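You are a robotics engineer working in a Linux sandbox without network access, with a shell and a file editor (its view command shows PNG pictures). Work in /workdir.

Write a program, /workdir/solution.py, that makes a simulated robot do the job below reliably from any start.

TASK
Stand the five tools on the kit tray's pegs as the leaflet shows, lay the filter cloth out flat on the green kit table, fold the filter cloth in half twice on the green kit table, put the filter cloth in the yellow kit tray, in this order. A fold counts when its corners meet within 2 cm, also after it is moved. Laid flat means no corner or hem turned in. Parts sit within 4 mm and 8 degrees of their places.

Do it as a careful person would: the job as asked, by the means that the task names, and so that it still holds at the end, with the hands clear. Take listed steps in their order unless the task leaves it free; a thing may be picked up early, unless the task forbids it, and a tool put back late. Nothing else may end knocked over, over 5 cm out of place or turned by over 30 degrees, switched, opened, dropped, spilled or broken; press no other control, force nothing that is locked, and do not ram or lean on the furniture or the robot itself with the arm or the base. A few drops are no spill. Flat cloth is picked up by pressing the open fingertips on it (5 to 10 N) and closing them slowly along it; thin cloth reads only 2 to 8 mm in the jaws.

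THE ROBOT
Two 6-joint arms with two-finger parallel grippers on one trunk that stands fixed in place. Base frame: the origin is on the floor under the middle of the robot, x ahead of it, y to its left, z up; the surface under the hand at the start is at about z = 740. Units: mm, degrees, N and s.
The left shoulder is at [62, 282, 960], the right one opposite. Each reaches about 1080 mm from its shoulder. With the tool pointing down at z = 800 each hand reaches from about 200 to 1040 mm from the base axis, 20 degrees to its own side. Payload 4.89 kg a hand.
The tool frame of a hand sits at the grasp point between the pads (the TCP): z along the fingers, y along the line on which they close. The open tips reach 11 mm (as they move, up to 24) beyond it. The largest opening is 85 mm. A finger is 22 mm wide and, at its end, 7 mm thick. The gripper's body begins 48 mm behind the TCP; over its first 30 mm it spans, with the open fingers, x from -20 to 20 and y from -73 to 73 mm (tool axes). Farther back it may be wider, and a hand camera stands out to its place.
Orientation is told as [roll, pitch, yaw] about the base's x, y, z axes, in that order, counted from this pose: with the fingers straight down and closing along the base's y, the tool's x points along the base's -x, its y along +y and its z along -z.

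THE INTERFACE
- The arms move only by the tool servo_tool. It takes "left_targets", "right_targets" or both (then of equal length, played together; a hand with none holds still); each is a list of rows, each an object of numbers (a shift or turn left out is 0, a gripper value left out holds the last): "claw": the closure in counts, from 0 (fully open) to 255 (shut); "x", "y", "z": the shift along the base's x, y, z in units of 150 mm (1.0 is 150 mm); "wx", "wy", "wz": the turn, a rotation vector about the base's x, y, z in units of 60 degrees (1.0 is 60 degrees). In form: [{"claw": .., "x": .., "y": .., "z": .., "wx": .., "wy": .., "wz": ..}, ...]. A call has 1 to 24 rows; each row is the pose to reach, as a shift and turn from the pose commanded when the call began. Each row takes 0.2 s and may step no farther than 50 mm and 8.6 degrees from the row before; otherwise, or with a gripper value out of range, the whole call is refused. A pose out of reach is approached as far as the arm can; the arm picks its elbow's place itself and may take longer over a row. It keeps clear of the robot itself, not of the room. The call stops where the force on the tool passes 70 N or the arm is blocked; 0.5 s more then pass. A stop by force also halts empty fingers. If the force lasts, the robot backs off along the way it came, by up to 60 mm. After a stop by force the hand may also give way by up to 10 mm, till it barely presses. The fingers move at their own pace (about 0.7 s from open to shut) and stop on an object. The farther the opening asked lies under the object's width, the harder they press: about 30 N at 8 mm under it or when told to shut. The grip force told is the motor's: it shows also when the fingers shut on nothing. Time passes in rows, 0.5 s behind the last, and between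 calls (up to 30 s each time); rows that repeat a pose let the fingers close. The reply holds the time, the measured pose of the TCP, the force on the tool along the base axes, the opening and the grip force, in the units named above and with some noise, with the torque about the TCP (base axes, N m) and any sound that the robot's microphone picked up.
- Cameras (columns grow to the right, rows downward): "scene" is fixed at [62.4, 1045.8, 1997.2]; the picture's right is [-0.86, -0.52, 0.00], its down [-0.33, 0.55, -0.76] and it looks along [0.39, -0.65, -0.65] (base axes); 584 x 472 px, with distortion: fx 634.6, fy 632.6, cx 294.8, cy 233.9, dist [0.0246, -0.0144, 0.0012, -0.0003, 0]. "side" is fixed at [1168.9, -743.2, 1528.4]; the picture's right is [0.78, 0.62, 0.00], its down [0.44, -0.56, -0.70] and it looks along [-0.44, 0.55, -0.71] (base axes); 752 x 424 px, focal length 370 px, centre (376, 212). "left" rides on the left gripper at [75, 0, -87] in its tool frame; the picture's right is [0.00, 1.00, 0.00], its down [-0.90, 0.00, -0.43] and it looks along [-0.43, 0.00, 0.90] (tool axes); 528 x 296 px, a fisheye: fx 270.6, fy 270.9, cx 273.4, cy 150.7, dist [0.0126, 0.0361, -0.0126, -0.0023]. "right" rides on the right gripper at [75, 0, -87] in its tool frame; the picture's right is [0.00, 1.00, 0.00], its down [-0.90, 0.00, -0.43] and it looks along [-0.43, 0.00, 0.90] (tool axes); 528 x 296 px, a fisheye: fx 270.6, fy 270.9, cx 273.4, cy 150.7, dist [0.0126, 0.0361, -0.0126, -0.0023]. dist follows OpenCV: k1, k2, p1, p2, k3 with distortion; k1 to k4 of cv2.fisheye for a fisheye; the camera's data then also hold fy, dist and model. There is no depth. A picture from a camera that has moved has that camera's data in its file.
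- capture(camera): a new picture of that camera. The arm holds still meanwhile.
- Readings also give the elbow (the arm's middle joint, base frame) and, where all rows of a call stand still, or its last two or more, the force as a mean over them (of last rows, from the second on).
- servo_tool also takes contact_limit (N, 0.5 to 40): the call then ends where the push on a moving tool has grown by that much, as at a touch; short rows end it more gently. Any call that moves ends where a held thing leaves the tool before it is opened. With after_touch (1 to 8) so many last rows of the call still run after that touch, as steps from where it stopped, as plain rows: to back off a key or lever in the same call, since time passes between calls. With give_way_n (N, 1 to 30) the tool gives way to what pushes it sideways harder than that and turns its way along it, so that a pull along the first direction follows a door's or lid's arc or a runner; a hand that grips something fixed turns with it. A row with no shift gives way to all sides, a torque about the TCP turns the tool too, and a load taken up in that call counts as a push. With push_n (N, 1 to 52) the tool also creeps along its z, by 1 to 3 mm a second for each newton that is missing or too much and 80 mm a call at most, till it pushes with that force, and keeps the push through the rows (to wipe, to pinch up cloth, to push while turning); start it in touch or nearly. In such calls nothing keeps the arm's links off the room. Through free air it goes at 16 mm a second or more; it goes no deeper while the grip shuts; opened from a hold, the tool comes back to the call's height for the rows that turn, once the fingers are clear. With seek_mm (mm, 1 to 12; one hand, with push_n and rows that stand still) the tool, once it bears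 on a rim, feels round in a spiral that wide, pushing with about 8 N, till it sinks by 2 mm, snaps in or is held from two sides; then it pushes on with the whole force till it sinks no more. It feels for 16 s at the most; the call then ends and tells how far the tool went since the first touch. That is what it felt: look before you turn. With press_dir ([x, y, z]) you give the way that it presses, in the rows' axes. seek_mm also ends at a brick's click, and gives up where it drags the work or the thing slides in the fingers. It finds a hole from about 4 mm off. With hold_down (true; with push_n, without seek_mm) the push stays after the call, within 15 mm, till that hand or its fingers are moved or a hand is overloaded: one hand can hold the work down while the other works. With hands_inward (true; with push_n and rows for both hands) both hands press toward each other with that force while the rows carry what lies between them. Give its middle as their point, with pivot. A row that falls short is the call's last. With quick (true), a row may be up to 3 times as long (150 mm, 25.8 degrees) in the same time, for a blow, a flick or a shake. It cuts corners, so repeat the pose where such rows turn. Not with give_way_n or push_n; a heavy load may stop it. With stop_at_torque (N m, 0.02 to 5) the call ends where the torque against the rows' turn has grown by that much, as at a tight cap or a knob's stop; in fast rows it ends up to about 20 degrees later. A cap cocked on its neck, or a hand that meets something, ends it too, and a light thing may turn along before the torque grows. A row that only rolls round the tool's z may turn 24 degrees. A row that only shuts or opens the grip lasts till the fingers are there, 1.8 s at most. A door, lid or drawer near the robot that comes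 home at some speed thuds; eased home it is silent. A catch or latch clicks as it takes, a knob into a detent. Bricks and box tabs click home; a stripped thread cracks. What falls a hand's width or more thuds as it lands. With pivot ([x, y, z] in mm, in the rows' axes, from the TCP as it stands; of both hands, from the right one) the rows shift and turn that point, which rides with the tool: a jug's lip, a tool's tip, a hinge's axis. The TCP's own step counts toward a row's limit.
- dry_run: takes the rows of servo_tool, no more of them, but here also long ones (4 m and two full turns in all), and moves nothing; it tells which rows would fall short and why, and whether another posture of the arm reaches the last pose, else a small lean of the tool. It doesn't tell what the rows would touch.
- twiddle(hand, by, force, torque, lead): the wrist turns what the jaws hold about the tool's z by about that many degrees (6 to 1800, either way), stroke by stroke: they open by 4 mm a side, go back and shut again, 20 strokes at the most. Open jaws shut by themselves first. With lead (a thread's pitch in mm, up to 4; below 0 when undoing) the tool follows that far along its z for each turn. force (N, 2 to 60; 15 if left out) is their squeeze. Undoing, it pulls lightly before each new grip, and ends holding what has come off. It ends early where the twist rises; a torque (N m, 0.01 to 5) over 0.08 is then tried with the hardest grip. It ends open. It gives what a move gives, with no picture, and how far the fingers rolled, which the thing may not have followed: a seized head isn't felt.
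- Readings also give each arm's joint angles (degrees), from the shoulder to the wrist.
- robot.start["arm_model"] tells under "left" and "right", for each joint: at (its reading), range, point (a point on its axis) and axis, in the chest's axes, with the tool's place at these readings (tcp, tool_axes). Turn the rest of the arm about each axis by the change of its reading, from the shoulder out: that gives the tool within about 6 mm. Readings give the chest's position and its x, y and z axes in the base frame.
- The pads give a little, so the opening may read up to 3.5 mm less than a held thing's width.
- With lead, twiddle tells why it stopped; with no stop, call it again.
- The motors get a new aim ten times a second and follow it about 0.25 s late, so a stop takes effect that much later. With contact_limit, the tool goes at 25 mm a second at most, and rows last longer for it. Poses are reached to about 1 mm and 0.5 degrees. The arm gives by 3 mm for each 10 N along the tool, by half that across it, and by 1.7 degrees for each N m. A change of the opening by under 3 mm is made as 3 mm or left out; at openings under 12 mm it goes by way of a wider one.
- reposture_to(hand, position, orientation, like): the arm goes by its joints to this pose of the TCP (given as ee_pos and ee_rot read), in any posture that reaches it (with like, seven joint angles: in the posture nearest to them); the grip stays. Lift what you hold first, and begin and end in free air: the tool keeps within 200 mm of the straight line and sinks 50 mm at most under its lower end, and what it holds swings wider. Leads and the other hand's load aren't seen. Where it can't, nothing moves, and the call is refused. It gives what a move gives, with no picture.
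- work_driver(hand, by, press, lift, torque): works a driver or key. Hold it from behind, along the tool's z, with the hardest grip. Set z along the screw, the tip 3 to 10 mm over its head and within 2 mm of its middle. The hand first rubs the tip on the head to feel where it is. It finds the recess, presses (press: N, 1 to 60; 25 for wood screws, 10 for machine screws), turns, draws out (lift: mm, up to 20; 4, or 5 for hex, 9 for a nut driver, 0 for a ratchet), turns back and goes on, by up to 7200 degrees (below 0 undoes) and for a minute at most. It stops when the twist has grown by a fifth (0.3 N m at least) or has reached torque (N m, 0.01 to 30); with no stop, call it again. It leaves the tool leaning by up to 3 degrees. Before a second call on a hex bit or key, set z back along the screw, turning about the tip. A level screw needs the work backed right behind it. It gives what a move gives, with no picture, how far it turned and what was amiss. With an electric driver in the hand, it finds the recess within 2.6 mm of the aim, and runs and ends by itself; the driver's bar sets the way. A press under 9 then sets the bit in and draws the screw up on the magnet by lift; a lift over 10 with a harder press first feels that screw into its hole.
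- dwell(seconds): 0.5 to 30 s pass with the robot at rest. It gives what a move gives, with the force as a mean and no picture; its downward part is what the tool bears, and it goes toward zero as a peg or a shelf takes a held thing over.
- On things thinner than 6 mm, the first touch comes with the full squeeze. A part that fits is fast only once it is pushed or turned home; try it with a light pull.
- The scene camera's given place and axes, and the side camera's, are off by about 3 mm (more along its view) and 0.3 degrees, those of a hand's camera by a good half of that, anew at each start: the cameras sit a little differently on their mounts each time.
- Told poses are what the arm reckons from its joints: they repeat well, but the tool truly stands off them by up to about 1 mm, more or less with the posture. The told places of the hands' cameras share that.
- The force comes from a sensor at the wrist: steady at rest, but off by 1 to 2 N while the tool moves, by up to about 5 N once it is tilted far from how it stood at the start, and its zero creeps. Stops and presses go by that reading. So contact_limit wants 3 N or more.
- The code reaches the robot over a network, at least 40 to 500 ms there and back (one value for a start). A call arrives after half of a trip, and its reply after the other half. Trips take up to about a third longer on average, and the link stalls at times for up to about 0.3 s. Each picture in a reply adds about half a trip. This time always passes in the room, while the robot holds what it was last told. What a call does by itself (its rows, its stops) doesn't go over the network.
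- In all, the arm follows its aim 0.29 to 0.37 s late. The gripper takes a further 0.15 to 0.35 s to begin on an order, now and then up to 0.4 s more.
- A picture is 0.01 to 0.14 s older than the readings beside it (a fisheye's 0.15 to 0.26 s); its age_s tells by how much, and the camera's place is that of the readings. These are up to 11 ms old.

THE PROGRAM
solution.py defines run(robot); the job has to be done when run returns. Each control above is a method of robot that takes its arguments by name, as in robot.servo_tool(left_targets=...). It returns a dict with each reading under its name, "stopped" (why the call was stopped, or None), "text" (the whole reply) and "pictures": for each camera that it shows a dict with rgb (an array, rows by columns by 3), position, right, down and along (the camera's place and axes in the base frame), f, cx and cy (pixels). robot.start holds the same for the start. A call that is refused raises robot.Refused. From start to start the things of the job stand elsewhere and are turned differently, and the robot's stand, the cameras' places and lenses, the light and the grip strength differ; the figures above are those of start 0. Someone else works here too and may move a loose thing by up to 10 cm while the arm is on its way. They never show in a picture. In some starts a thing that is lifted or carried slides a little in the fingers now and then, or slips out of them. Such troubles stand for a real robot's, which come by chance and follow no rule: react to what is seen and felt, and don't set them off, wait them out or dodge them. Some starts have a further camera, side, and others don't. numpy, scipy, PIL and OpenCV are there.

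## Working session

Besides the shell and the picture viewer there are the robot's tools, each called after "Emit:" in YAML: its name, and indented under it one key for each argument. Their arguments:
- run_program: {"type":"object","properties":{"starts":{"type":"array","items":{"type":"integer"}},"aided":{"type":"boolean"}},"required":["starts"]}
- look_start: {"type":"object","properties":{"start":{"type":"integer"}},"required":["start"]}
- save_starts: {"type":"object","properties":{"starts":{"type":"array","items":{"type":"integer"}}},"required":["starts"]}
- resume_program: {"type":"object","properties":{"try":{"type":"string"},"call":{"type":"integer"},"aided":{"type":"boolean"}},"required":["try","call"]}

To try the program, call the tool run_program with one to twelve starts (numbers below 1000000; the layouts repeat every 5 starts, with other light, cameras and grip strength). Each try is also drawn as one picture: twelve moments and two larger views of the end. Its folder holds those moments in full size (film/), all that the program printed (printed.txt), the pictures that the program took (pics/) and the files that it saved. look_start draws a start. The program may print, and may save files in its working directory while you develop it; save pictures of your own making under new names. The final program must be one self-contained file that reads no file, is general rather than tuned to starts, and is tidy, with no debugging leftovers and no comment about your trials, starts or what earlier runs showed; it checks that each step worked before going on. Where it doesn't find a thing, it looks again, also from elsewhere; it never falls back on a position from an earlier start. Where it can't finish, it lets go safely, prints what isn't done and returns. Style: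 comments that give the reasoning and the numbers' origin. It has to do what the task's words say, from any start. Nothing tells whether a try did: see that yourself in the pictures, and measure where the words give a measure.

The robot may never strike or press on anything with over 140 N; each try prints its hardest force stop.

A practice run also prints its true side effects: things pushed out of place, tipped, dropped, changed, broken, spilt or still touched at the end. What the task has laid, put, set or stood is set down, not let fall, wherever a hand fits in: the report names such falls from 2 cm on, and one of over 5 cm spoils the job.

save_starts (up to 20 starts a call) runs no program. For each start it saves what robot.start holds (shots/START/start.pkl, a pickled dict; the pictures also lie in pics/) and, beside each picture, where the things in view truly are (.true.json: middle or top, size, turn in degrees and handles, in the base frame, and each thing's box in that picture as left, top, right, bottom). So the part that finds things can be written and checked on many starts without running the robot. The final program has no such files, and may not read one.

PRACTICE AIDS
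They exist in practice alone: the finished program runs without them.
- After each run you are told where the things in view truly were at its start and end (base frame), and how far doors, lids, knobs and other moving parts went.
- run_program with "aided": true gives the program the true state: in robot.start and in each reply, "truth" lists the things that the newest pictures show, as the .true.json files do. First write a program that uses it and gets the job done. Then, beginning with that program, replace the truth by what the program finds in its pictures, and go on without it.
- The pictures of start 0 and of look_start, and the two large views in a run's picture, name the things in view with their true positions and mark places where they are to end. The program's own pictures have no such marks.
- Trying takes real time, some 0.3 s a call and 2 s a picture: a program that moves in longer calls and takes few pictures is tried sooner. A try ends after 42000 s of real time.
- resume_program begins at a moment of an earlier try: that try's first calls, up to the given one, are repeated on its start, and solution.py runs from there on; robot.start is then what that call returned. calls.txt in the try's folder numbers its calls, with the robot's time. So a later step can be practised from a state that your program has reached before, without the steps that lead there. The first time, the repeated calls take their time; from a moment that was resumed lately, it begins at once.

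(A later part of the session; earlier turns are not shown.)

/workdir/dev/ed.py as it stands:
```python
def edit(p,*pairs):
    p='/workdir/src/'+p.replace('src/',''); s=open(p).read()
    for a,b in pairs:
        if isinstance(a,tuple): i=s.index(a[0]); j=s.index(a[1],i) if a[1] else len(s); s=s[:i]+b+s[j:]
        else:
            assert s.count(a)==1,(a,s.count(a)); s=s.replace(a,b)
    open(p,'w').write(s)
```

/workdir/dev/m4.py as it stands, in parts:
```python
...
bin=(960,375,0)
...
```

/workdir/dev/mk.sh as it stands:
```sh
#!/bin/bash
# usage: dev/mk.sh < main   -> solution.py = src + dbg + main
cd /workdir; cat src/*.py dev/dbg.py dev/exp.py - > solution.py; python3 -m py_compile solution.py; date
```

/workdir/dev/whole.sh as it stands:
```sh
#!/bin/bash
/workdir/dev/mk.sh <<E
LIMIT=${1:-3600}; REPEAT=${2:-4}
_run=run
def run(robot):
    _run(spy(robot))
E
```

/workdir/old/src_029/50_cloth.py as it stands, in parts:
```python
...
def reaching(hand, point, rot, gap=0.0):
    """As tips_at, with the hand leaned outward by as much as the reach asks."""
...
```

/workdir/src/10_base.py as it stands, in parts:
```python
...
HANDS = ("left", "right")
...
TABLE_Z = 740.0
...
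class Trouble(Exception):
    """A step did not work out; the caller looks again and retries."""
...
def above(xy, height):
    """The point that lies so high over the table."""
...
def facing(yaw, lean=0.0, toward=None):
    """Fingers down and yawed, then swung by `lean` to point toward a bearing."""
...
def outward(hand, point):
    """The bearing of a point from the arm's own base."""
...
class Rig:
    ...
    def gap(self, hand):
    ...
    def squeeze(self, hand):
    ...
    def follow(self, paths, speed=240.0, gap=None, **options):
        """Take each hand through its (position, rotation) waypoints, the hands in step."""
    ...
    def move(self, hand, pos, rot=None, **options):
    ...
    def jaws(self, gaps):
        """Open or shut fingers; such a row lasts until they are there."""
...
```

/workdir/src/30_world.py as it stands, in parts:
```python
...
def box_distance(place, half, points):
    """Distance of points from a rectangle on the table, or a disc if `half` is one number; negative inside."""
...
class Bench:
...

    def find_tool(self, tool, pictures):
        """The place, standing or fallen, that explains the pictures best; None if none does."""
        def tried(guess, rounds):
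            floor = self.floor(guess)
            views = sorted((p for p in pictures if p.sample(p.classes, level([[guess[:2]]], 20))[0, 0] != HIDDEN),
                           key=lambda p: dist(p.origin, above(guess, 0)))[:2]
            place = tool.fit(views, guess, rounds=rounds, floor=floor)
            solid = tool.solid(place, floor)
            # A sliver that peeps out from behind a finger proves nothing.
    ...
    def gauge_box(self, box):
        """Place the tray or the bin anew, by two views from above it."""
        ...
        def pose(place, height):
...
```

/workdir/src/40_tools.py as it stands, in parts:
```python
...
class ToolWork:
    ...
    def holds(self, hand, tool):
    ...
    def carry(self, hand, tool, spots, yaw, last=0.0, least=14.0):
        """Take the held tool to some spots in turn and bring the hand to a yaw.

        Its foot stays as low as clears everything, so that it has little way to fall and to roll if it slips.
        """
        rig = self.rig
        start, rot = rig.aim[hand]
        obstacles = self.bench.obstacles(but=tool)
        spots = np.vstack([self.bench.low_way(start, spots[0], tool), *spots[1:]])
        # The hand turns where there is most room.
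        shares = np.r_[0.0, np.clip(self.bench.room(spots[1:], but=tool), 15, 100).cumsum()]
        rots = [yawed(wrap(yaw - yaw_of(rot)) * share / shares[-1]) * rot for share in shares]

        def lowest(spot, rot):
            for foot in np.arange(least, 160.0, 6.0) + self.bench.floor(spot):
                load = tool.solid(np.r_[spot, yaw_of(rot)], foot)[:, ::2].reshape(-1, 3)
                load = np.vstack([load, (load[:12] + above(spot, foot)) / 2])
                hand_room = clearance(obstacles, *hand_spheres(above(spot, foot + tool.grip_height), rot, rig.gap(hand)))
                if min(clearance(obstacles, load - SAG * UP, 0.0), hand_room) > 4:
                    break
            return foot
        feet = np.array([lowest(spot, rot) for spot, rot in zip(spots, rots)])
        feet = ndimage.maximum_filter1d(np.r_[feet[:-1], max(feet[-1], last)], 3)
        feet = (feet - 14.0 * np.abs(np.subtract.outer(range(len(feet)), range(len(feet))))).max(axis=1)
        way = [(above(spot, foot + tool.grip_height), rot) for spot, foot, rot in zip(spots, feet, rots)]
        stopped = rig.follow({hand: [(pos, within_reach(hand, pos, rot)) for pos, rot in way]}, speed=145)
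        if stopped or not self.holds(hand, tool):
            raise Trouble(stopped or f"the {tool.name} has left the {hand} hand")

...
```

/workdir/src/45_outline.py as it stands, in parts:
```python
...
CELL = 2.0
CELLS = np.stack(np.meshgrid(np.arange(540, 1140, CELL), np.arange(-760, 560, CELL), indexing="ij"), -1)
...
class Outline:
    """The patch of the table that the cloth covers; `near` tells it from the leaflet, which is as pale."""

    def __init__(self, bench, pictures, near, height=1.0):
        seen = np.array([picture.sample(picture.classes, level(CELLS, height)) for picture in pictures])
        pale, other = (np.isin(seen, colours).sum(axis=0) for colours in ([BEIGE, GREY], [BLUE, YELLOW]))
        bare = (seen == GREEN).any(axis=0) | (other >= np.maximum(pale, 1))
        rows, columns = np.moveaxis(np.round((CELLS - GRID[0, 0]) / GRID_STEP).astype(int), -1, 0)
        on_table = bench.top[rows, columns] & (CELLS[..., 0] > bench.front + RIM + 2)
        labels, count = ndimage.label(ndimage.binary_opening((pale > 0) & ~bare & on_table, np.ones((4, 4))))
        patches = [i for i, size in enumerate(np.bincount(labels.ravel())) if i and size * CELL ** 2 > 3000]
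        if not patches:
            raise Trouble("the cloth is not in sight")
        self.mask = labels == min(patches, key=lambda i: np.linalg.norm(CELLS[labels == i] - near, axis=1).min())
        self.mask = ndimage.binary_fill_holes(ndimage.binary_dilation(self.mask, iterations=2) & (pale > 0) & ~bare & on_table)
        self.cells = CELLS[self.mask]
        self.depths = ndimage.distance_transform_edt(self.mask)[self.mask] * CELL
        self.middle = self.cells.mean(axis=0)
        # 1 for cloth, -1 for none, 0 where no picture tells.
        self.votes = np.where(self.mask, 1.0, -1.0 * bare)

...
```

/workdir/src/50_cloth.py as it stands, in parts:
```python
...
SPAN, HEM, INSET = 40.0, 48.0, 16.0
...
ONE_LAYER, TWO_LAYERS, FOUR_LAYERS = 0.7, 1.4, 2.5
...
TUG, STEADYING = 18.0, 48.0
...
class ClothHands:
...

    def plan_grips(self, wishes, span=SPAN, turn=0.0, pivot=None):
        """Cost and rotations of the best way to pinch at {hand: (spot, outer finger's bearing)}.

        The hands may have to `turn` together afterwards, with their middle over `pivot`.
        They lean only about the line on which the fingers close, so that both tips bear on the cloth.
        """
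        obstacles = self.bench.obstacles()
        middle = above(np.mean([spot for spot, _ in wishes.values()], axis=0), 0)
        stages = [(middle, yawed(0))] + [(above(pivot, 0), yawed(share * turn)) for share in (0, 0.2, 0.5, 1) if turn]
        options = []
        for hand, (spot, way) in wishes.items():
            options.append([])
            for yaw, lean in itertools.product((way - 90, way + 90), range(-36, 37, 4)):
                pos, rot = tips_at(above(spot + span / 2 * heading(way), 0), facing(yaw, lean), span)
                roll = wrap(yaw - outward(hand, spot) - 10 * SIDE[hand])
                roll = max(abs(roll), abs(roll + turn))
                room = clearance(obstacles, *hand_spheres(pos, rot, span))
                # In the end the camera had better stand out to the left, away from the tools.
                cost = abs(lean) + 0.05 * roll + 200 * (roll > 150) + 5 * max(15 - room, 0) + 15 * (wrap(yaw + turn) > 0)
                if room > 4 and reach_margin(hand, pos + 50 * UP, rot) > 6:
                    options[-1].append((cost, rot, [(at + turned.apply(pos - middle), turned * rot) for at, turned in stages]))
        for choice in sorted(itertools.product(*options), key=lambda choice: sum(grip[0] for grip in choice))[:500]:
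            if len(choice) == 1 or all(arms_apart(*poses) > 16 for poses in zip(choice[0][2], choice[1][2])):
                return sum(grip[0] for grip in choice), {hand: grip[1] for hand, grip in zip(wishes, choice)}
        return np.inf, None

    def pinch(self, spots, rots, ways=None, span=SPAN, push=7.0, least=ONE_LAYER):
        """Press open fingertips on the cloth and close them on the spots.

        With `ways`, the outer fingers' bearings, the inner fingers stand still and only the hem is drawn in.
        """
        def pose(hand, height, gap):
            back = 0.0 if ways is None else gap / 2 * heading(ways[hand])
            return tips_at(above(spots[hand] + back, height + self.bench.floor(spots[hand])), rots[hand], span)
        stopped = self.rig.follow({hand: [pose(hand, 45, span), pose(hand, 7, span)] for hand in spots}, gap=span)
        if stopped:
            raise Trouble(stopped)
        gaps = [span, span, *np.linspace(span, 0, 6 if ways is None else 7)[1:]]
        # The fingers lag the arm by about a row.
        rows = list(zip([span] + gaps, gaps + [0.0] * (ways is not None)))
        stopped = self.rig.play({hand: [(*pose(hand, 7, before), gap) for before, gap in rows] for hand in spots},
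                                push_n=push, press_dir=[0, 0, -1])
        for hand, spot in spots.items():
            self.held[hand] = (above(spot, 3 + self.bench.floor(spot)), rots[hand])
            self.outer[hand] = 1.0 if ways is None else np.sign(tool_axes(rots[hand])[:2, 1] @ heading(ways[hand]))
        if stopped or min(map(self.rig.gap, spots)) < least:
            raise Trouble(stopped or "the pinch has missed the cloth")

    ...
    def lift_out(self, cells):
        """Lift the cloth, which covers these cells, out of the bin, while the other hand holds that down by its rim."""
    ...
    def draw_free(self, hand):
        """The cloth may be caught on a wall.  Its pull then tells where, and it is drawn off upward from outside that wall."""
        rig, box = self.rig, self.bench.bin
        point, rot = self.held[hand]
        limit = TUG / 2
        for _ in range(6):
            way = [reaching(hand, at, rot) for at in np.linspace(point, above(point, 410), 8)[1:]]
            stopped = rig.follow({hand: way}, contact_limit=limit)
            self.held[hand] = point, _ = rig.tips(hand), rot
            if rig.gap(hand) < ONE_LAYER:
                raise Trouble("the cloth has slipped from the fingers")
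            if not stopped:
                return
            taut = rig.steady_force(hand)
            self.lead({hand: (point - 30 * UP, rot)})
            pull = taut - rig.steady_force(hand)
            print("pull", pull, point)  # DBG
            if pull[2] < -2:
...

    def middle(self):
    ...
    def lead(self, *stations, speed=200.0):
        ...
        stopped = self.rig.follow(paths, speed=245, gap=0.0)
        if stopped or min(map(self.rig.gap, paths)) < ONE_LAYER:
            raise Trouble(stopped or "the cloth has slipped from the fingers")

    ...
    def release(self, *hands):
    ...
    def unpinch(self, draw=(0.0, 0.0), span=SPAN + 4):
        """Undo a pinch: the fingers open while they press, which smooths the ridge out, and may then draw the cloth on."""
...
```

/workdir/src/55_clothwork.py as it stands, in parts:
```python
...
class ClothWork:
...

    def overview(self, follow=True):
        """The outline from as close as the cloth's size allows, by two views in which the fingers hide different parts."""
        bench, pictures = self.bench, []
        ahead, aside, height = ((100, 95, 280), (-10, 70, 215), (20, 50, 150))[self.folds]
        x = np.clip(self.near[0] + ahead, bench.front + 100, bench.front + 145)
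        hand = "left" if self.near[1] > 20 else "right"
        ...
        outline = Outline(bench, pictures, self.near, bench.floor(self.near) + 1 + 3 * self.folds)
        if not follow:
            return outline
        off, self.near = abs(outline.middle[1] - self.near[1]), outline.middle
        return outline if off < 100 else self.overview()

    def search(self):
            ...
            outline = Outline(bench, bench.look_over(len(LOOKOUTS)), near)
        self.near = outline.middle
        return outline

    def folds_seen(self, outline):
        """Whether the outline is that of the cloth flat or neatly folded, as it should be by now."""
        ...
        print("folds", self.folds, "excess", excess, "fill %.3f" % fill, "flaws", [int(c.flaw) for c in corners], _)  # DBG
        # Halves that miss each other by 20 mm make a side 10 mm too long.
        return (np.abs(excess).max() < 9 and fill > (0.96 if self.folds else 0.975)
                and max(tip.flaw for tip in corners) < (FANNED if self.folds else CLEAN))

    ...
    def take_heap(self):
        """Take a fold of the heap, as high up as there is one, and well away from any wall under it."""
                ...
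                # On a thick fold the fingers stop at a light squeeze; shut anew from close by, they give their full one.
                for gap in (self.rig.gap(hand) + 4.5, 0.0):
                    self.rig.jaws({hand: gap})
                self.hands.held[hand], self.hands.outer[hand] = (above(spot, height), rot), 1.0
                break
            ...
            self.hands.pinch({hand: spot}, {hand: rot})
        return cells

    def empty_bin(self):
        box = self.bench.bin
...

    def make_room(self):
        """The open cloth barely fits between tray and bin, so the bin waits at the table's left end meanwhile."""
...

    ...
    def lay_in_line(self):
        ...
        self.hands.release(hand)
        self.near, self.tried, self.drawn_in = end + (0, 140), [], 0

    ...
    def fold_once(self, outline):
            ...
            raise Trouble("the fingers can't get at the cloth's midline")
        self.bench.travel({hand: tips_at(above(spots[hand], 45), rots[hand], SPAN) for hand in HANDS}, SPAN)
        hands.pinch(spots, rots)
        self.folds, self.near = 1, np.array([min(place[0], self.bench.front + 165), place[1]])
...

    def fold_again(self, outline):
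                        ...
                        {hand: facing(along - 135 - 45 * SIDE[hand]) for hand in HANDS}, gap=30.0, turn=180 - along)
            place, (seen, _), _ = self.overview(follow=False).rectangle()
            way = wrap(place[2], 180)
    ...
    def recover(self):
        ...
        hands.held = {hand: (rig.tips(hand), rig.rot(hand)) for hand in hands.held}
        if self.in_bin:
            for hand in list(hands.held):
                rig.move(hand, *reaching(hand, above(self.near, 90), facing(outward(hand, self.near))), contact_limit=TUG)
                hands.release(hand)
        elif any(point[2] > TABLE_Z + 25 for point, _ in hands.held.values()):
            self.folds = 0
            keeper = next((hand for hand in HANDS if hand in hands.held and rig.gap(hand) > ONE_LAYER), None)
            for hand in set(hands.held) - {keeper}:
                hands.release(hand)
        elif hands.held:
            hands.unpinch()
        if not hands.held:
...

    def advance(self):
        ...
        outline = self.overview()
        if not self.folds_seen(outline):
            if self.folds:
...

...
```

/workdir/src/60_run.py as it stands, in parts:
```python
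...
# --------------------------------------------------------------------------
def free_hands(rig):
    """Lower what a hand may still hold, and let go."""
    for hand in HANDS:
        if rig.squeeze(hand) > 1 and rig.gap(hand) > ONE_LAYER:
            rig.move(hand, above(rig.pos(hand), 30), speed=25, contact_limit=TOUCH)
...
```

```bash
cd /workdir/dev && python3 - <<'E'
from ed import edit
edit('50_cloth.py',
('''    def plan_grips(self''','''    def holds(self, hand):
        """Fingers that have lost the cloth may stay a little apart, but no longer squeeze."""
        return self.rig.gap(hand) > ONE_LAYER and self.rig.squeeze(hand) > 1.5

    def plan_grips(self'''),
('if rig.gap(hand) < ONE_LAYER:','if not self.holds(hand):'),
('''        if stopped or min(map(self.rig.gap, paths)) < ONE_LAYER:''','''        if stopped or not all(map(self.holds, paths)):'''),
('''    def pinch(self, spots, rots, ways=None, span=SPAN, push=7.0, least=ONE_LAYER):''','''    def pinch(self, spots, rots, ways=None):'''),
('''rots[hand], span)
        stopped = self.rig.follow({hand: [pose(hand, 45, span), pose(hand, 7, span)] for hand in spots}, gap=span)''','''rots[hand], SPAN)
        stopped = self.rig.follow({hand: [pose(hand, 45, SPAN), pose(hand, 7, SPAN)] for hand in spots}, gap=SPAN)'''),
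('gaps = [span, span, *np.linspace(span, 0, 6 if ways is None else 7)[1:]]','gaps = [SPAN, SPAN, *np.linspace(SPAN, 0, 6 if ways is None else 7)[1:]]'),
('rows = list(zip([span] + gaps','rows = list(zip([SPAN] + gaps'),
('push_n=push, press_dir','push_n=7.0, press_dir'),
('''        if stopped or min(map(self.rig.gap, spots)) < least:
            raise Trouble(stopped or "the pinch''','''        if stopped or min(map(self.rig.gap, spots)) < ONE_LAYER:
            raise Trouble(stopped or "the pinch'''))
edit('45_outline.py',
('''    """The patch of the table that the cloth covers; `near` tells it from the leaflet, which is as pale."""''','''    """The patch of the table that the cloth covers, or the one nearest to a spot if there are several."""'''),
(('        patches = [i for i, size','        self.mask = ndimage.binary_fill_holes'),'''        patches = [labels == i for i, size in enumerate(np.bincount(labels.ravel())) if i and size * CELL ** 2 > 3000]
        # The leaflet is as pale as the cloth, but stands at the back of the table, where only the bin may hold that.
        patches = [mask for mask in patches if CELLS[mask][:, 0].mean() < bench.front + 400 or bench.over_bin(CELLS[mask])]
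        if not patches:
            raise Trouble("the cloth is not in sight")
        self.mask = min(patches, key=lambda mask: np.linalg.norm(CELLS[mask] - near, axis=1).min())
'''),
('labels, count = ndimage.label(ndimage.binary_opening((pale','labels, _ = ndimage.label(ndimage.binary_opening((pale'))
edit('30_world.py',('''    def find_tool(self''','''    def over_bin(self, points):
        return self.bin.place is not None and box_distance(self.bin.place, self.bin.half, points).min() < -8

    def find_tool(self'''))
edit('55_clothwork.py',
('''    def overview(self, follow=True):''','''    def overview(self, follow=2):'''),
('''        if not follow:
            return outline
        off, self.near = abs(outline.middle[1] - self.near[1]), outline.middle
        return outline if off < 100 else self.overview()''','''        if not follow:
            return outline
        off, self.near = abs(outline.middle[1] - self.near[1]), outline.middle
        return outline if off < 100 else self.overview(follow - 1)'''),
('''by two views in which the fingers hide different parts."""''','''by two views in which the fingers hide different parts.

        The views are moved after the cloth up to `follow` times.
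        """'''),
('self.overview(follow=False)','self.overview(follow=0)'),
('''        self.near = outline.middle
        return outline

    def folds_seen''','''        self.near, self.in_bin = outline.middle, bench.over_bin(outline.cells)
        return outline

    def folds_seen'''),
('''        # Halves that miss each other by 20 mm make a side 10 mm too long.
        return (np.abs(excess).max() < 9 and fill > (0.96 if self.folds else 0.975)
''','''        outside = box_distance(self.bench.tray.place, self.bench.tray.half, outline.cells)
        on_wall = outside.min() < -3 and outside.max() > 3
        # Halves that miss each other by 20 mm make a side 10 mm too long.
        return (np.abs(excess).max() < 9 and fill > (0.96 if self.folds else 0.975) and not on_wall
'''),
('''                for gap in (self.rig.gap(hand) + 4.5, 0.0):
                    self.rig.jaws({hand: gap})
''','''                if self.rig.squeeze(hand) < 18:
                    self.rig.jaws({hand: self.rig.gap(hand) + 4.5})
                    self.rig.jaws({hand: 0.0})
'''),
(('''        return cells

    def empty_bin''','    def make_room'),'''        if self.in_bin:
            self.hands.lift_out(cells)
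            self.in_bin = False

    def empty_bin(self):
        self.bench.gauge_box(self.bench.bin)
        if self.bin_home is None:
            self.bin_home = self.bench.bin.place
        self.take_heap()

'''),
(('''        if self.in_bin:
            for hand in list(hands.held):''','''        elif hands.held:
            hands.unpinch()'''),'''        if any(point[2] > TABLE_Z + 18 for point, _ in hands.held.values()):
            keeper = next(filter(hands.holds, hands.held), None)
            for hand in set(hands.held) - {keeper}:
                hands.release(hand)
            if keeper and self.in_bin:
                rig.move(keeper, *reaching(keeper, above(self.near, 90), facing(outward(keeper, self.near))), contact_limit=TUG)
                hands.release(keeper)
'''),
('''        self.near, self.tried, self.drawn_in = end + (0, 140), [], 0''','''        self.near, self.tried, self.drawn_in, self.folds = end + (0, 140), [], 0, 0'''),
('''        if not self.folds_seen(outline):''','''        if self.bench.over_bin(outline.middle):
            self.in_bin = True
        elif not self.folds_seen(outline):'''))
edit('60_run.py',('''def free_hands(rig):
    """Lower what a hand may still hold, and let go."""
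    for hand in HANDS:
        if rig.squeeze(hand) > 1 and rig.gap(hand) > ONE_LAYER:''','''def free_hands(rig):
    """Lower what a hand may still hold, and let go."""
    for hand in HANDS:
        if rig.squeeze(hand) > 1.5 and rig.gap(hand) > ONE_LAYER:'''))
E
cd ..; sed -n '/def take_heap/,/def make_room/p;/def recover/,$p' src/55_clothwork.py; grep -n "pinch(" src/*.py; cat dev/m4.py | head -70
```

```text
    def take_heap(self):
        """Take a fold of the heap, as high up as there is one, and well away from any wall under it."""
        bench, outline = self.bench, self.search()
        bench.heap = None
        hand = "left" if outline.middle[1] > -120 else "right"
        cells, depth = outline.cells, outline.depths
        walls = np.min([box_distance(place, half, cells) for place, half, _ in bench.obstacles()], axis=0)
        far = np.linalg.norm(cells - arm_base(hand)[:2], axis=1) - 890
        spot = cells[np.argmax(np.minimum(depth, 45) + 2 * np.minimum(walls, 50) - 0.3 * np.maximum(far, 0))]
        rot = reaching(hand, above(spot, 100), facing(outward(hand, spot)))[1]
        bench.travel_alone(hand, *tips_at(above(spot, 100), rot), gap=52.0, lowest=130)
        picture = self.rig.picture(hand)
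        seen = picture.sample(picture.classes, level(cells[depth > depth.max() / 2][None], 25))
        print("heap bare", np.isin(seen, [GREEN, BLUE]).sum() / max((seen != HIDDEN).sum(), 1))  # DBG
        if np.isin(seen, [GREEN, BLUE]).sum() > 0.2 * (seen != HIDDEN).sum():
            raise Trouble("the cloth is no longer where it was")
        for height in (40.0, 20.0):
            self.rig.move(hand, *tips_at(above(spot, height), rot), contact_limit=TOUCH)
            self.rig.jaws({hand: 0.0})
            if self.rig.gap(hand) > ONE_LAYER:
                # On a thick fold the fingers stop at a light squeeze; shut anew from close by, they give their full one.
                if self.rig.squeeze(hand) < 18:
                    self.rig.jaws({hand: self.rig.gap(hand) + 4.5})
                    self.rig.jaws({hand: 0.0})
                self.hands.held[hand], self.hands.outer[hand] = (above(spot, height), rot), 1.0
                break
            self.rig.jaws({hand: 52.0})
        else:
            self.hands.pinch({hand: spot}, {hand: rot})
        if self.in_bin:
            self.hands.lift_out(cells)
            self.in_bin = False

    def empty_bin(self):
        self.bench.gauge_box(self.bench.bin)
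        if self.bin_home is None:
            self.bin_home = self.bench.bin.place
        self.take_heap()

    def make_room(self):
    def recover(self):
        """Hands on the table let go; of hands in the air, one keeps the cloth, to lay it out anew."""
        rig, hands = self.rig, self.hands
        hands.held = {hand: (rig.tips(hand), rig.rot(hand)) for hand in hands.held}
        if any(point[2] > TABLE_Z + 18 for point, _ in hands.held.values()):
            keeper = next(filter(hands.holds, hands.held), None)
            for hand in set(hands.held) - {keeper}:
                hands.release(hand)
            if keeper and self.in_bin:
                rig.move(keeper, *reaching(keeper, above(self.near, 90), facing(outward(keeper, self.near))), contact_limit=TUG)
                hands.release(keeper)
        elif hands.held:
            hands.unpinch()
        if not hands.held:
            self.search()

    def advance(self):
        """Look at the cloth and take it one step on; gives whether it is seen folded in the tray."""
        if self.in_bin:
            self.empty_bin()
        if self.hands.held:
            self.lay_in_line()
        if self.cramped:
            self.make_room()
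        outline = self.overview()
        if self.bench.over_bin(outline.middle):
            self.in_bin = True
        elif not self.folds_seen(outline):
            if self.folds:
                self.folds = 0
                raise Trouble("the fold has come out askew")
            self.open_further(outline)
        elif self.folds == 2 and self.bench.floor(outline.middle):
            return True
        else:
            (self.fold_once, self.fold_again, self.stow)[self.folds](outline)
        return False

    def finish(self):
        """Lay the cloth flat, fold it twice and stow it; gives whether that worked."""
        troubled, in_vain = False, 0
        for _ in range(45):
            try:
                if troubled:
                    self.recover()
                troubled = False
                if self.advance():
                    return True
            except Trouble as trouble:
                print(f"filter cloth: {trouble}")
                troubled = True
                in_vain += isinstance(trouble, Beyond)
                if in_vain == 3:
                    break
        return False
src/50_cloth.py:64:    def pinch(self, spots, rots, ways=None):
src/50_cloth.py:221:    def unpinch(self, draw=(0.0, 0.0), span=SPAN + 4):
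src/50_cloth.py:239:        self.unpinch(draw=(SWEEP + 6) * heading(way))
src/55_clothwork.py:129:        self.hands.pinch(spots, rots, ways)
src/55_clothwork.py:159:            self.hands.pinch({hand: spot}, {hand: rot})
src/55_clothwork.py:316:        hands.pinch(spots, rots)
src/55_clothwork.py:397:            hands.unpinch()
from mock import *
bin=(960,375,0)
for name,poly,folds in (('dogearfar',[(797+176,-27+146-30),(797+176-30,-27+146),*rect(797,-27,352,293)[1:]],0),('farside',rect(833,-26,284,306),0),('over',rect(740,-27,352,293,5),0),('overL',rect(730,-27,293,352,-5),0),('half',rect(740,-60,160,300,10),0),('tri',[(620,-200),(640,130),(800,-50)],0),('triover',[(540,0),(880,130),(880,-170)],0),
    ('flat',rect(797,-27,352,293),0),('flat2',rect(768,-27,293,352),0),('once',rect(764,-27,172,292),1),('once2',rect(760,-27,292,172),1)):
    r,c=world(poly,bin); c.folds=folds; c.cramped=False; print('==',name)
    if folds==1:
        def f(*a,rise=c.hands.rise): r.poly=rect(719,-108,292,172); rise(*a)
        c.hands.rise=f
    for i in range(1+(name=='dogearfar')): c.advance()
    print('t',int(r.t))
# which sides of an open cloth can be held
for poly in (rect(797,-27,352,293),rect(768,-27,293,352),rect(810,-27,352,293,6)):
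    r,c=world(poly,bin); o=c.overview()
    for first,last,fl in o.sides():
        out=bearing(last.point-first.point)-90
        for way in (0,180):
            if abs(wrap(way-out))<105:
                corners=dict(zip(HANDS if way else HANDS[::-1],((first,-1),(last,1))))
                print(int(wrap(out)),way,int(dist(first.point,last.point)),'%.0f'%c.plan_corners(corners,wrap(way-out))[0])
```

```bash
cd /workdir/dev && timeout 500 python3 m4.py 2>&1 | grep -E "^==|^t |Error|Trace|line" | tr '\n' ' ' | cut -c1-900; cd ..; dev/whole.sh 6000 4
```

```text
== dogearfar Traceback (most recent call last):   File "/workdir/dev/m4.py", line 9, in <module>   File "lib", line 2082, in advance   File "lib", line 1964, in open_further   File "lib", line 1917, in relay   File "lib", line 1867, in lay_open   File "lib", line 1577, in lead 
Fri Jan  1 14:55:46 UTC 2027
```

```bash
cd /workdir/dev && grep -n "grasp_force" mock.py | cut -c1-260; timeout 500 python3 m4.py 2>&1 | tail -3
```

```text
12:        for h in HANDS: d.update({h+'_ee_pos':s.p[h][0],h+'_ee_rot':s.p[h][1].as_euler('xyz',degrees=True),h+'_finger_gap':max(s.g[h],3.5),h+'_contact_force':[0,0,0],h+'_grasp_force':0})
  File "lib", line 1867, in lay_open
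  File "lib", line 1577, in lead
Trouble: the cloth has slipped from the fingers
```

```bash
cd /workdir/dev && sed -i "s/h+'_grasp_force':0})/h+'_grasp_force':20*(s.g[h]<4)})/" mock.py; timeout 550 python3 m4.py 2>&1 | grep -E "^==|^t |Error|Trace|Trouble|line" | tr '\n' ' ' | cut -c1-900
```

```text
== dogearfar t 46 == farside t 36 == over t 14 == overL t 13 == half t 27 == tri t 34 == triover t 14 == flat t 22 == flat2 t 21 == once t 47 == once2 t 44 
```

Emit:
run_program:
  starts: [17]

```text
start 17: the program crashed; ended at 318 s after 184 calls; force stops 0; side effects: wk brush on the floor; picture: runs/052_start17/film.png
truly, at the start (base frame, mm): crevice tool middle [762.0, 348.0, 807.0], turned -93.0 degrees; blower cone middle [653.0, 300.0, 792.0], turned -72.0 degrees; dusting brush middle [761.0, 243.0, 778.0], turned -100.0 degrees; stepped adaptor middle [681.0, 186.0, 781.0], turned -104.0 degrees; upholstery tool middle [722.0, 104.0, 777.0], turned -66.0 degrees; filter cloth middle [941.0, 236.0, 777.0], its own corners [[895.0, 232.0, 764.0], [898.0, 140.0, 768.0], [1014.0, 299.0, 787.0], [921.0, 351.0, 744.0]], 18% lying open; green kit table top [965.0, -100.0, 740.0], turned -90.0 degrees; yellow kit tray top [762.0, -425.0, 744.0], turned -90.0 degrees; cloth bin middle [991.0, 160.0, 762.0], turned -64.0 degrees
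truly, at the end (base frame, mm): crevice tool middle [918.0, -324.0, 811.0], turned -90.0 degrees; blower cone middle [918.0, -368.0, 796.0], turned -62.0 degrees; dusting brush middle [32.0, -670.0, 25.0], turned -53.0 degrees; stepped adaptor middle [918.0, -476.0, 785.0], turned -89.0 degrees; upholstery tool middle [918.0, -522.0, 781.0], turned -88.0 degrees; filter cloth middle [941.0, 236.0, 777.0], its own corners [[895.0, 232.0, 764.0], [898.0, 140.0, 768.0], [1014.0, 299.0, 787.0], [921.0, 351.0, 744.0]], 18% lying open; green kit table top [965.0, -100.0, 740.0], turned -90.0 degrees; yellow kit tray top [762.0, -424.0, 744.0], turned -90.0 degrees; kit tray middle [805.0, -424.0, 755.0], turned -90.0 degrees; cloth bin middle [991.0, 160.0, 762.0], turned -64.0 degrees; tool kit leaflet middle [1157.0, -430.0, 873.0], turned -106.0 degrees
Traceback (most recent call last):
  File "solution.py", line 1248, in stand
    raise Beyond(f"the {tool.name} is not in sight")
<run_path>.Beyond: the dusting brush is not in sight

During handling of the above exception, another exception occurred:

Traceback (most recent call last):
  File "solution.py", line 2230, in run
    _run(spy(robot))
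    ~~~~^^^^^^^^^^^^
  File "solution.py", line 2127, in run
    off_their_pegs = tool_work.stand_all()
  File "solution.py", line 1272, in stand_all
    self.stand(tool)
    ~~~~~~~~~~^^^^^^
  File "solution.py", line 1258, in stand
    print(f"{tool.name}: {trouble}")
    ~~~~~^^^^^^^^^^^^^^^^^^^^^^^^^^^
  File "solution.py", line 2182, in print
    if SEEN[a[0]]>=REPEAT: raise SystemError('repeated '+a[0])
                           ^^^^^^^^^^^^^^^^^^^^^^^^^^^^^^^^^^^
SystemError: repeated dusting brush: the dusting brush is not in sight
```

```bash
cd /workdir; sed -n '34,100p' runs/052_start17/log.txt | cut -c1-200
```

```text
31 t59/76 jaws<let_go R [917.9,-326.0,115.0] [0,0,90] F[0,0,0] g23.6/0
32 t61/77 let_go<put_on_peg R [917.9,-326.2,186.7] [0,0,90] F[0,0,-1] g23.6/0
33 t62/78 press_home<put_on_peg R [917.9,-326.0,190.8] [0,0,90] F[0,0,0] g23.6/0
34 t63/80 jaws<press_home R [917.9,-326.0,190.8] [0,0,90] F[0,0,0] g0.0/21
35 t66/83 press_home<put_on_peg R [918.2,-326.0,163.1] [0,0,90] F[0,0,1] g0.0/16 stopped in row 9 (right hand): TOUCH
# proud 0.4492277192975962
36 t67/85 press_home<put_on_peg R [918.2,-326.4,187.3] [0,0,90] F[0,0,0] g0.0/21
37 t71/90 pick<put_on_peg R [649.7,286.1,135.6] [0,-10,80] F[0,0,0] g85.1/0
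38 PIC 10 right pick<put_on_peg
39 t73/93 pick<put_on_peg R [652.4,299.2,131.3] [0,-10,80] F[0,0,0] g36.5/0
40 t75/95 pick<put_on_peg R [652.9,298.7,99.7] [0,-10,80] F[0,0,0] g36.5/0
41 t77/97 jaws<pick R [652.7,298.8,99.3] [0,-10,80] F[0,0,0] g16.7/26
42 t82/105 carry<put_on_peg R [827.2,-164.8,113.5] [0,-10,88] F[0,1,0] g16.7/26
43 t85/109 carry<put_on_peg R [843.0,-346.2,149.4] [0,-10,90] F[0,0,-1] g16.7/26
44 PIC 11 right put_on_peg<stand
# blower cone seat [0.2 0. ] 0.898724699629502
# blower cone peg [0.5 0.1]
45 t87/114 feel_onto_peg<put_on_peg R [917.4,-370.4,144.6] [0,-10,90] F[0,0,0] g16.7/26
46 t90/119 feel_onto_peg<put_on_peg R [917.9,-370.7,102.9] [0,-10,90] F[0,0,1] g16.7/26 stopped in row 13 (right hand): TOUCH
# tap (0, 0) 2.8999999999999773
47 t92/122 jaws<let_go R [918.0,-370.7,102.9] [0,-10,90] F[0,0,0] g26.4/0
48 t93/123 let_go<put_on_peg R [918.0,-370.8,152.0] [0,-10,90] F[0,0,-1] g26.4/0
49 t98/128 pick<put_on_peg R [746.8,230.0,108.0] [0,-15,43] F[0,0,0] g85.1/0
50 PIC 12 right pick<put_on_peg
51 t100/132 pick<put_on_peg R [760.5,240.5,103.7] [0,-15,43] F[0,0,0] g76.4/0
52 t102/134 pick<put_on_peg R [760.4,240.3,70.0] [0,-15,43] F[0,0,0] g76.4/0
53 t104/136 jaws<pick R [760.3,240.5,70.5] [0,-15,43] F[0,0,2] g55.3/26
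54 t110/144 carry<put_on_peg R [816.2,-270.6,120.1] [0,-15,88] F[0,0,-1] g44.8/0 stopped in row 24 (right hand): the held thing left the tool
# dusting brush: stopped in row 24 (right hand): the held thing left the tool; the commanded pose is now the measured one
55 t111/146 jaws<withdraw R [816.3,-270.4,120.2] [0,-15,88] F[0,0,-1] g56.4/0
56 t113/148 withdraw<recover R [815.1,-283.4,178.1] [0,-15,88] F[0,0,-1] g56.4/0 heard: thud, thud, thud
57 t117/153 look_over<survey L [730.1,200.9,290.2] [0,10,0] F[0,0,-1] g85.1/0 R [730.1,-419.7,289.8] [0,10,0] F[0,1,-1] g85.1/0
58 PIC 13 left look_over<survey
59 PIC 14 right look_over<survey
60 t121/159 look_over<survey L [769.9,378.9,270.1] [0,10,0] F[0,0,0] g85.1/0 R [700.4,-91.1,270.2] [0,10,0] F[0,0,0] g85.1/0
61 PIC 15 left look_over<survey
62 PIC 16 right look_over<survey
63 t125/166 look_over<survey L [729.9,201.0,288.8] [0,10,0] F[0,-1,0] g85.1/0 R [731.1,-419.2,290.2] [0,10,0] F[0,0,0] g85.1/0
64 PIC 17 left look_over<survey
65 PIC 18 right look_over<survey
66 t129/172 look_over<survey L [769.9,380.0,270.9] [0,10,0] F[0,0,-1] g85.1/0 R [700.7,-91.0,270.6] [0,10,0] F[0,0,0] g85.1/0
67 PIC 19 left look_over<survey
68 PIC 20 right look_over<survey
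69 t134/178 look_over<survey L [690.2,39.6,250.5] [0,10,0] F[0,0,0] g85.1/0 R [770.9,-558.0,270.2] [0,10,0] F[0,0,0] g85.1/0
70 PIC 21 left look_over<survey
71 PIC 22 right look_over<survey
# dusting brush: the dusting brush is not in sight
72 t138/184 look_over<survey L [729.9,197.2,290.7] [0,10,0] F[0,0,0] g85.1/0 R [729.1,-422.7,289.2] [0,10,0] F[0,1,0] g85.1/0
73 PIC 23 left look_over<survey
74 PIC 24 right look_over<survey
75 t141/190 look_over<survey L [770.3,380.2,270.2] [0,10,0] F[0,0,0] g85.1/0 R [700.2,-89.1,270.9] [0,10,0] F[0,0,0] g85.1/0
76 PIC 25 left look_over<survey
77 PIC 26 right look_over<survey
78 t146/197 look_over<survey L [730.4,201.4,290.3] [0,10,0] F[0,0,0] g85.1/0 R [730.6,-418.3,290.2] [0,10,0] F[0,0,0] g85.1/0
79 PIC 27 left look_over<survey
80 PIC 28 right look_over<survey
81 t150/202 look_over<survey L [769.8,380.5,269.9] [0,10,0] F[0,0,0] g85.1/0 R [700.0,-92.1,270.3] [0,10,0] F[0,0,0] g85.1/0
82 PIC 29 left look_over<survey
83 PIC 30 right look_over<survey
84 t154/209 look_over<survey L [690.1,41.6,250.4] [0,10,0] F[0,0,0] g85.1/0 R [769.2,-560.1,270.0] [0,10,0] F[0,0,-1] g85.1/0
85 PIC 31 left look_over<survey
86 PIC 32 right look_over<survey
# dusting brush: the dusting brush is not in sight
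87 t158/215 look_over<survey L [729.2,197.4,289.4] [0,10,0] F[0,0,0] g85.1/0 R [729.4,-419.9,289.9] [0,10,0] F[0,0,0] g85.1/0
88 PIC 33 left look_over<survey
89 PIC 34 right look_over<survey
90 t161/220 look_over<survey L [770.1,380.2,270.4] [0,10,0] F[0,0,0] g85.1/0 R [699.3,-88.9,269.5] [0,10,0] F[1,0,0] g85.1/0
```

```bash
cd /workdir && for d in runs/0{24,25,27,28,29,33,41,42,51,52}_*; do [ -f $d/log.txt ] && { echo "== $d lifts $(grep -c 'jaws<pick' $d/log.txt) raises $(grep -c 'jaws<raise' $d/log.txt)"; grep -E "left the tool|has left|askew in|heard" $d/log.txt | grep -v -E "^#.*stopped|lead|draw_free" | sed 's/F\[[^]]*\]//' | cut -c1-150; }; done; sed -n '/^def make_tools/,/^$/p' src/20_vision.py; ls runs/052_start17/film | head -20
```

```text
== runs/024_start5 lifts 12 raises 4
27 t55/157 carry<put_on_peg R [846.2,-245.9,151.5] [0,0,90]  g0.0 stopped in row 10 (right hand): the held thing left the tool
291 t556/2157 look_over<survey L [729.9,199.7,289.8] [0,10,0]  g84.8 R [729.5,-419.8,290.2] [0,10,0] F[0,0,0] g84.8 heard: thud
== runs/025_start5 lifts 0 raises 0
== runs/027_start5 lifts 4 raises 1
13 t197/113 carry<put_on_peg R [761.8,-207.7,77.4] [0,0,88]  g30.7/0 stopped in row 18 (right hand): the held thing left the tool
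# upholstery tool: the upholstery tool hangs askew in the right hand
== runs/028_start5 lifts 0 raises 0
== runs/029_start6 lifts 6 raises 0
== runs/033_start7 lifts 6 raises 0
== runs/041_start8 lifts 9 raises 0
39 t77/288 carry<put_on_peg R [828.2,-83.2,113.5] [0,-10,80]  g0.0/31 stopped in row 20 (right hand): the held thing left the tool
# dusting brush: the dusting brush hangs askew in the right hand
110 t210/666 carry<put_on_peg R [732.5,-319.3,131.7] [0,0,0]  g0.0/34 stopped in row 18 (right hand): the held thing left the tool
== runs/042_start9 lifts 7 raises 2
62 t122/454 carry<put_on_peg R [833.2,91.3,73.2] [0,-15,92]  g31.2/0 stopped in row 12 (right hand): the held thing left the tool
== runs/051_start12 lifts 6 raises 0
== runs/052_start17 lifts 7 raises 1
54 t110/144 carry<put_on_peg R [816.2,-270.6,120.1] [0,-15,88]  g44.8/0 stopped in row 24 (right hand): the held thing left the tool
56 t113/148 withdraw<recover R [815.1,-283.4,178.1] [0,-15,88]  g56.4/0 heard: thud, thud, thud
115 t209/291 carry<put_on_peg R [732.0,-140.1,90.9] [0,0,9]  g0.0/21 stopped in row 12 (right hand): the held thing left the tool
def make_tools():
    """The tools in the leaflet's order, which is also that of their pegs from left to right.

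00_0s.png
01_21s.png
02_48s.png
03_66s.png
04_82s.png
05_104s.png
06_134s.png
07_158s.png
08_188s.png
09_224s.png
10_280s.png
11_318s.png
```

```bash
cd /workdir && sed -n '/^def make_tools/,$p' src/20_vision.py; sed -n '112,150p' runs/052_start17/log.txt | grep -v -E "PIC|look_over" | cut -c1-170; grep -A22 -m1 "left the tool" <(sed -n '120,$p' runs/052_start17/log.txt) | grep -v -E "PIC|look_over" | cut -c1-150
```

```text
def make_tools():
    """The tools in the leaflet's order, which is also that of their pegs from left to right.

    The shapes are measured from side views; a flat mouth lies along the tool's own x.
    """
    return [
        Tool("crevice tool", [(57, 16.8, 5, 5), (135, 14.8, 4.6, 4.5)], [DARK], [([DARK], 0.7)], 108, 14),
        Tool("blower cone", [(78, 7.2), (104, 4.8)], [ORANGE], [([ORANGE], 0.6)], 100, 15),
        Tool("dusting brush", [(52, 25), (76, 27.3)], [DARK, BEIGE], [([DARK], 0.15), ([BEIGE], 0.15)], 70, 54),
        Tool("stepped adaptor", [(34, 16), (50, 15.7), (52, 13.5), (66, 13.2), (68, 11), (82, 10.8)],
             [BLUE, DARK], [([BLUE], 0.55)], 60, 34, soft=True),
        Tool("upholstery tool", [(52, 23, 13, 10), (74, 32, 8.5, 4)], [GREY, ORANGE, DARK],
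             [([GREY, ORANGE], 0.35), ([GREY], 0.15)], 78, 29),
    ]

# stepped adaptor peg [-0.4 -0.4]
101 t182/253 feel_onto_peg<put_on_peg R [916.6,-475.8,105.4] [0,-10,90] F[0,0,-1] g32.5/3
102 t185/258 feel_onto_peg<put_on_peg R [918.1,-476.8,81.2] [0,-10,90] F[-1,0,-2] g33.6/7 stopped in row 8 (right hand): TOUCH
# tap (0, 0) 21.200000000000045
103 t187/262 feel_onto_peg<put_on_peg R [917.6,-477.6,64.5] [0,-10,90] F[0,0,0] g34.4/8
104 t188/264 jaws<let_go R [917.6,-477.6,64.6] [0,-10,90] F[0,0,0] g44.8/0
105 t189/266 let_go<put_on_peg R [917.1,-477.4,131.5] [0,-10,90] F[0,0,0] g44.8/0
106 t191/267 press_home<put_on_peg R [917.6,-477.6,139.9] [0,0,90] F[0,0,0] g44.8/0
107 t192/268 jaws<press_home R [917.5,-477.5,139.7] [0,0,90] F[0,0,0] g5.1/0
108 t195/272 press_home<put_on_peg R [917.5,-477.3,110.1] [0,0,90] F[0,0,0] g5.1/0 stopped in row 10 (right hand): TOUCH
# proud 0.2075576297822863
109 t196/274 press_home<put_on_peg R [917.4,-477.3,133.7] [0,0,90] F[0,0,0] g5.1/0
110 t200/278 pick<put_on_peg R [720.6,102.0,105.0] [0,0,28] F[0,0,0] g85.1/0
112 t202/282 pick<put_on_peg R [720.2,103.2,102.0] [0,0,24] F[0,0,0] g51.1/0
113 t204/284 pick<put_on_peg R [720.3,103.3,78.2] [0,0,24] F[0,0,0] g51.1/0
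114 t206/286 jaws<pick R [720.3,103.2,78.3] [0,0,24] F[0,0,0] g30.8/26
115 t209/291 carry<put_on_peg R [732.0,-140.1,90.9] [0,0,9] F[0,0,0] g0.0/21 stopped in row 12 (right hand): the held thing left the tool
# upholstery tool: stopped in row 12 (right hand): the held thing left the tool; the commanded pose is now the measured one
116 t210/293 jaws<withdraw R [732.1,-140.0,91.4] [0,0,9] F[0,0,0] g12.0/0
117 t212/295 withdraw<recover R [731.7,-140.3,170.4] [0,0,9] F[0,0,0] g12.0/0
124 t224/311 raise_fallen<stand L [581.0,460.2,250.2] [0,0,0] F[0,0,0] g85.1/0 R [733.5,-135.4,170.0] [0,0,0] F[0,0,0] g84.7/0
126 t226/314 raise_fallen<stand R [733.4,4.1,170.2] [0,0,0] F[0,0,0] g84.7/0
128 t230/319 raise_fallen<stand R [734.4,-64.2,88.3] [0,-47,77] F[0,0,-1] g54.0/0
129 t231/320 raise_fallen<stand R [734.2,-64.4,60.8] [0,-47,77] F[0,1,-2] g54.0/0
130 t233/322 raise_fallen<stand R [734.2,-64.5,28.6] [0,-47,77] F[0,0,-2] g54.0/0
131 t234/324 jaws<raise_fallen R [734.2,-64.5,28.4] [0,-47,77] F[0,0,-2] g39.1/26
132 t238/331 raise_fallen<stand R [721.6,-110.2,49.3] [0,45,78] F[0,0,1] g39.1/25
133 t240/334 raise_fallen<stand R [721.8,-110.9,34.2] [0,45,78] F[0,0,0] g39.1/26 stopped in row 5 (right hand): TOUCH
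134 t242/335 jaws<withdraw R [721.8,-110.8,34.2] [0,45,78] F[0,0,0] g60.0/0
135 t244/337 withdraw<raise_fallen R [729.5,-76.1,170.0] [0,45,77] F[0,0,0] g60.0/0
115 t209/291 carry<put_on_peg R [732.0,-140.1,90.9] [0,0,9] F[0,0,0] g0.0/21 stopped in row 12 (right hand): the held thing left the tool
# upholstery tool: stopped in row 12 (right hand): the held thing left the tool; the commanded pose is now the measured one
116 t210/293 jaws<withdraw R [732.1,-140.0,91.4] [0,0,9] F[0,0,0] g12.0/0
117 t212/295 withdraw<recover R [731.7,-140.3,170.4] [0,0,9] F[0,0,0] g12.0/0
124 t224/311 raise_fallen<stand L [581.0,460.2,250.2] [0,0,0] F[0,0,0] g85.1/0 R [733.5,-135.4,170.0] [0,0,0] F[0,0,0] g84.7/0
126 t226/314 raise_fallen<stand R [733.4,4.1,170.2] [0,0,0] F[0,0,0] g84.7/0
128 t230/319 raise_fallen<stand R [734.4,-64.2,88.3] [0,-47,77] F[0,0,-1] g54.0/0
129 t231/320 raise_fallen<stand R [734.2,-64.4,60.8] [0,-47,77] F[0,1,-2] g54.0/0
130 t233/322 raise_fallen<stand R [734.2,-64.5,28.6] [0,-47,77] F[0,0,-2] g54.0/0
131 t234/324 jaws<raise_fallen R [734.2,-64.5,28.4] [0,-47,77] F[0,0,-2] g39.1/26
132 t238/331 raise_fallen<stand R [721.6,-110.2,49.3] [0,45,78] F[0,0,1] g39.1/25
133 t240/334 raise_fallen<stand R [721.8,-110.9,34.2] [0,45,78] F[0,0,0] g39.1/26 stopped in row 5 (right hand): TOUCH
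134 t242/335 jaws<withdraw R [721.8,-110.8,34.2] [0,45,78] F[0,0,0] g60.0/0
135 t244/337 withdraw<raise_fallen R [729.5,-76.1,170.0] [0,45,77] F[0,0,0] g60.0/0
```

```bash
cd /workdir/dev && python3 show.py 52 17 12,14,16 3 500
```

```text
(no output)
```

View /workdir/tmp/a.png

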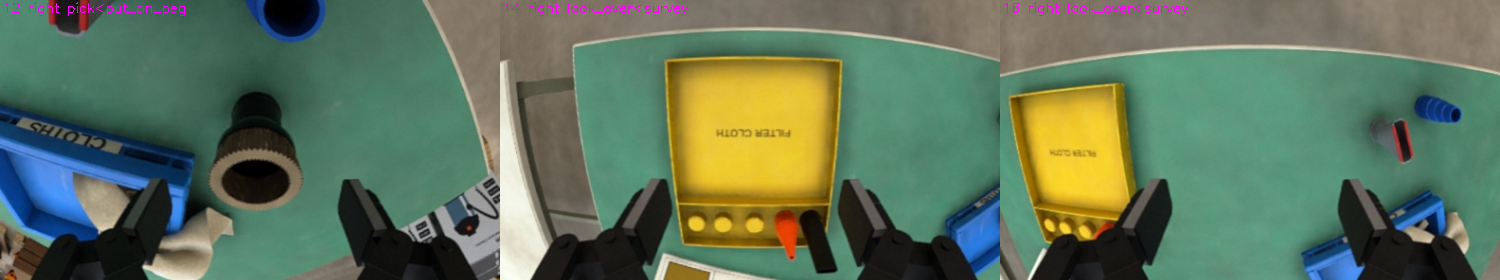

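```bash
cd /workdir/dev && python3 - <<'E'
from ed import edit
edit('40_tools.py',(('        feet = np.array([lowest(spot, rot)','        way = [(above(spot, foot + tool.grip_height)'),'''        feet = np.array([lowest(spot, rot) for spot, rot in zip(spots, rots)])
        halfway = [lowest(spot, rot) for spot, rot in zip((spots[1:] + spots[:-1]) / 2, rots)]
        feet = np.max([feet, [0.0, *halfway], [*halfway, 0.0], [0.0] * len(halfway) + [last]], axis=0)
        # It climbs by 45 degrees at most, as the arm rounds off sharper corners.
        feet = (feet - 24.0 * np.abs(np.subtract.outer(range(len(feet)), range(len(feet))))).max(axis=1)
'''),('speed=145)','speed=175)'))
E
cd ..; sed -n '/def carry/,/def let_go/p' src/40_tools.py | tail -14; dev/whole.sh 5000 4
```

```text
                if min(clearance(obstacles, load - SAG * UP, 0.0), hand_room) > 4:
                    break
            return foot
        feet = np.array([lowest(spot, rot) for spot, rot in zip(spots, rots)])
        halfway = [lowest(spot, rot) for spot, rot in zip((spots[1:] + spots[:-1]) / 2, rots)]
        feet = np.max([feet, [0.0, *halfway], [*halfway, 0.0], [0.0] * len(halfway) + [last]], axis=0)
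        # It climbs by 45 degrees at most, as the arm rounds off sharper corners.
        feet = (feet - 24.0 * np.abs(np.subtract.outer(range(len(feet)), range(len(feet))))).max(axis=1)
        way = [(above(spot, foot + tool.grip_height), rot) for spot, foot, rot in zip(spots, feet, rots)]
        stopped = rig.follow({hand: [(pos, within_reach(hand, pos, rot)) for pos, rot in way]}, speed=175)
        if stopped or not self.holds(hand, tool):
            raise Trouble(stopped or f"the {tool.name} has left the {hand} hand")

    def let_go(self, hand, tool):
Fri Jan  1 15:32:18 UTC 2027
```

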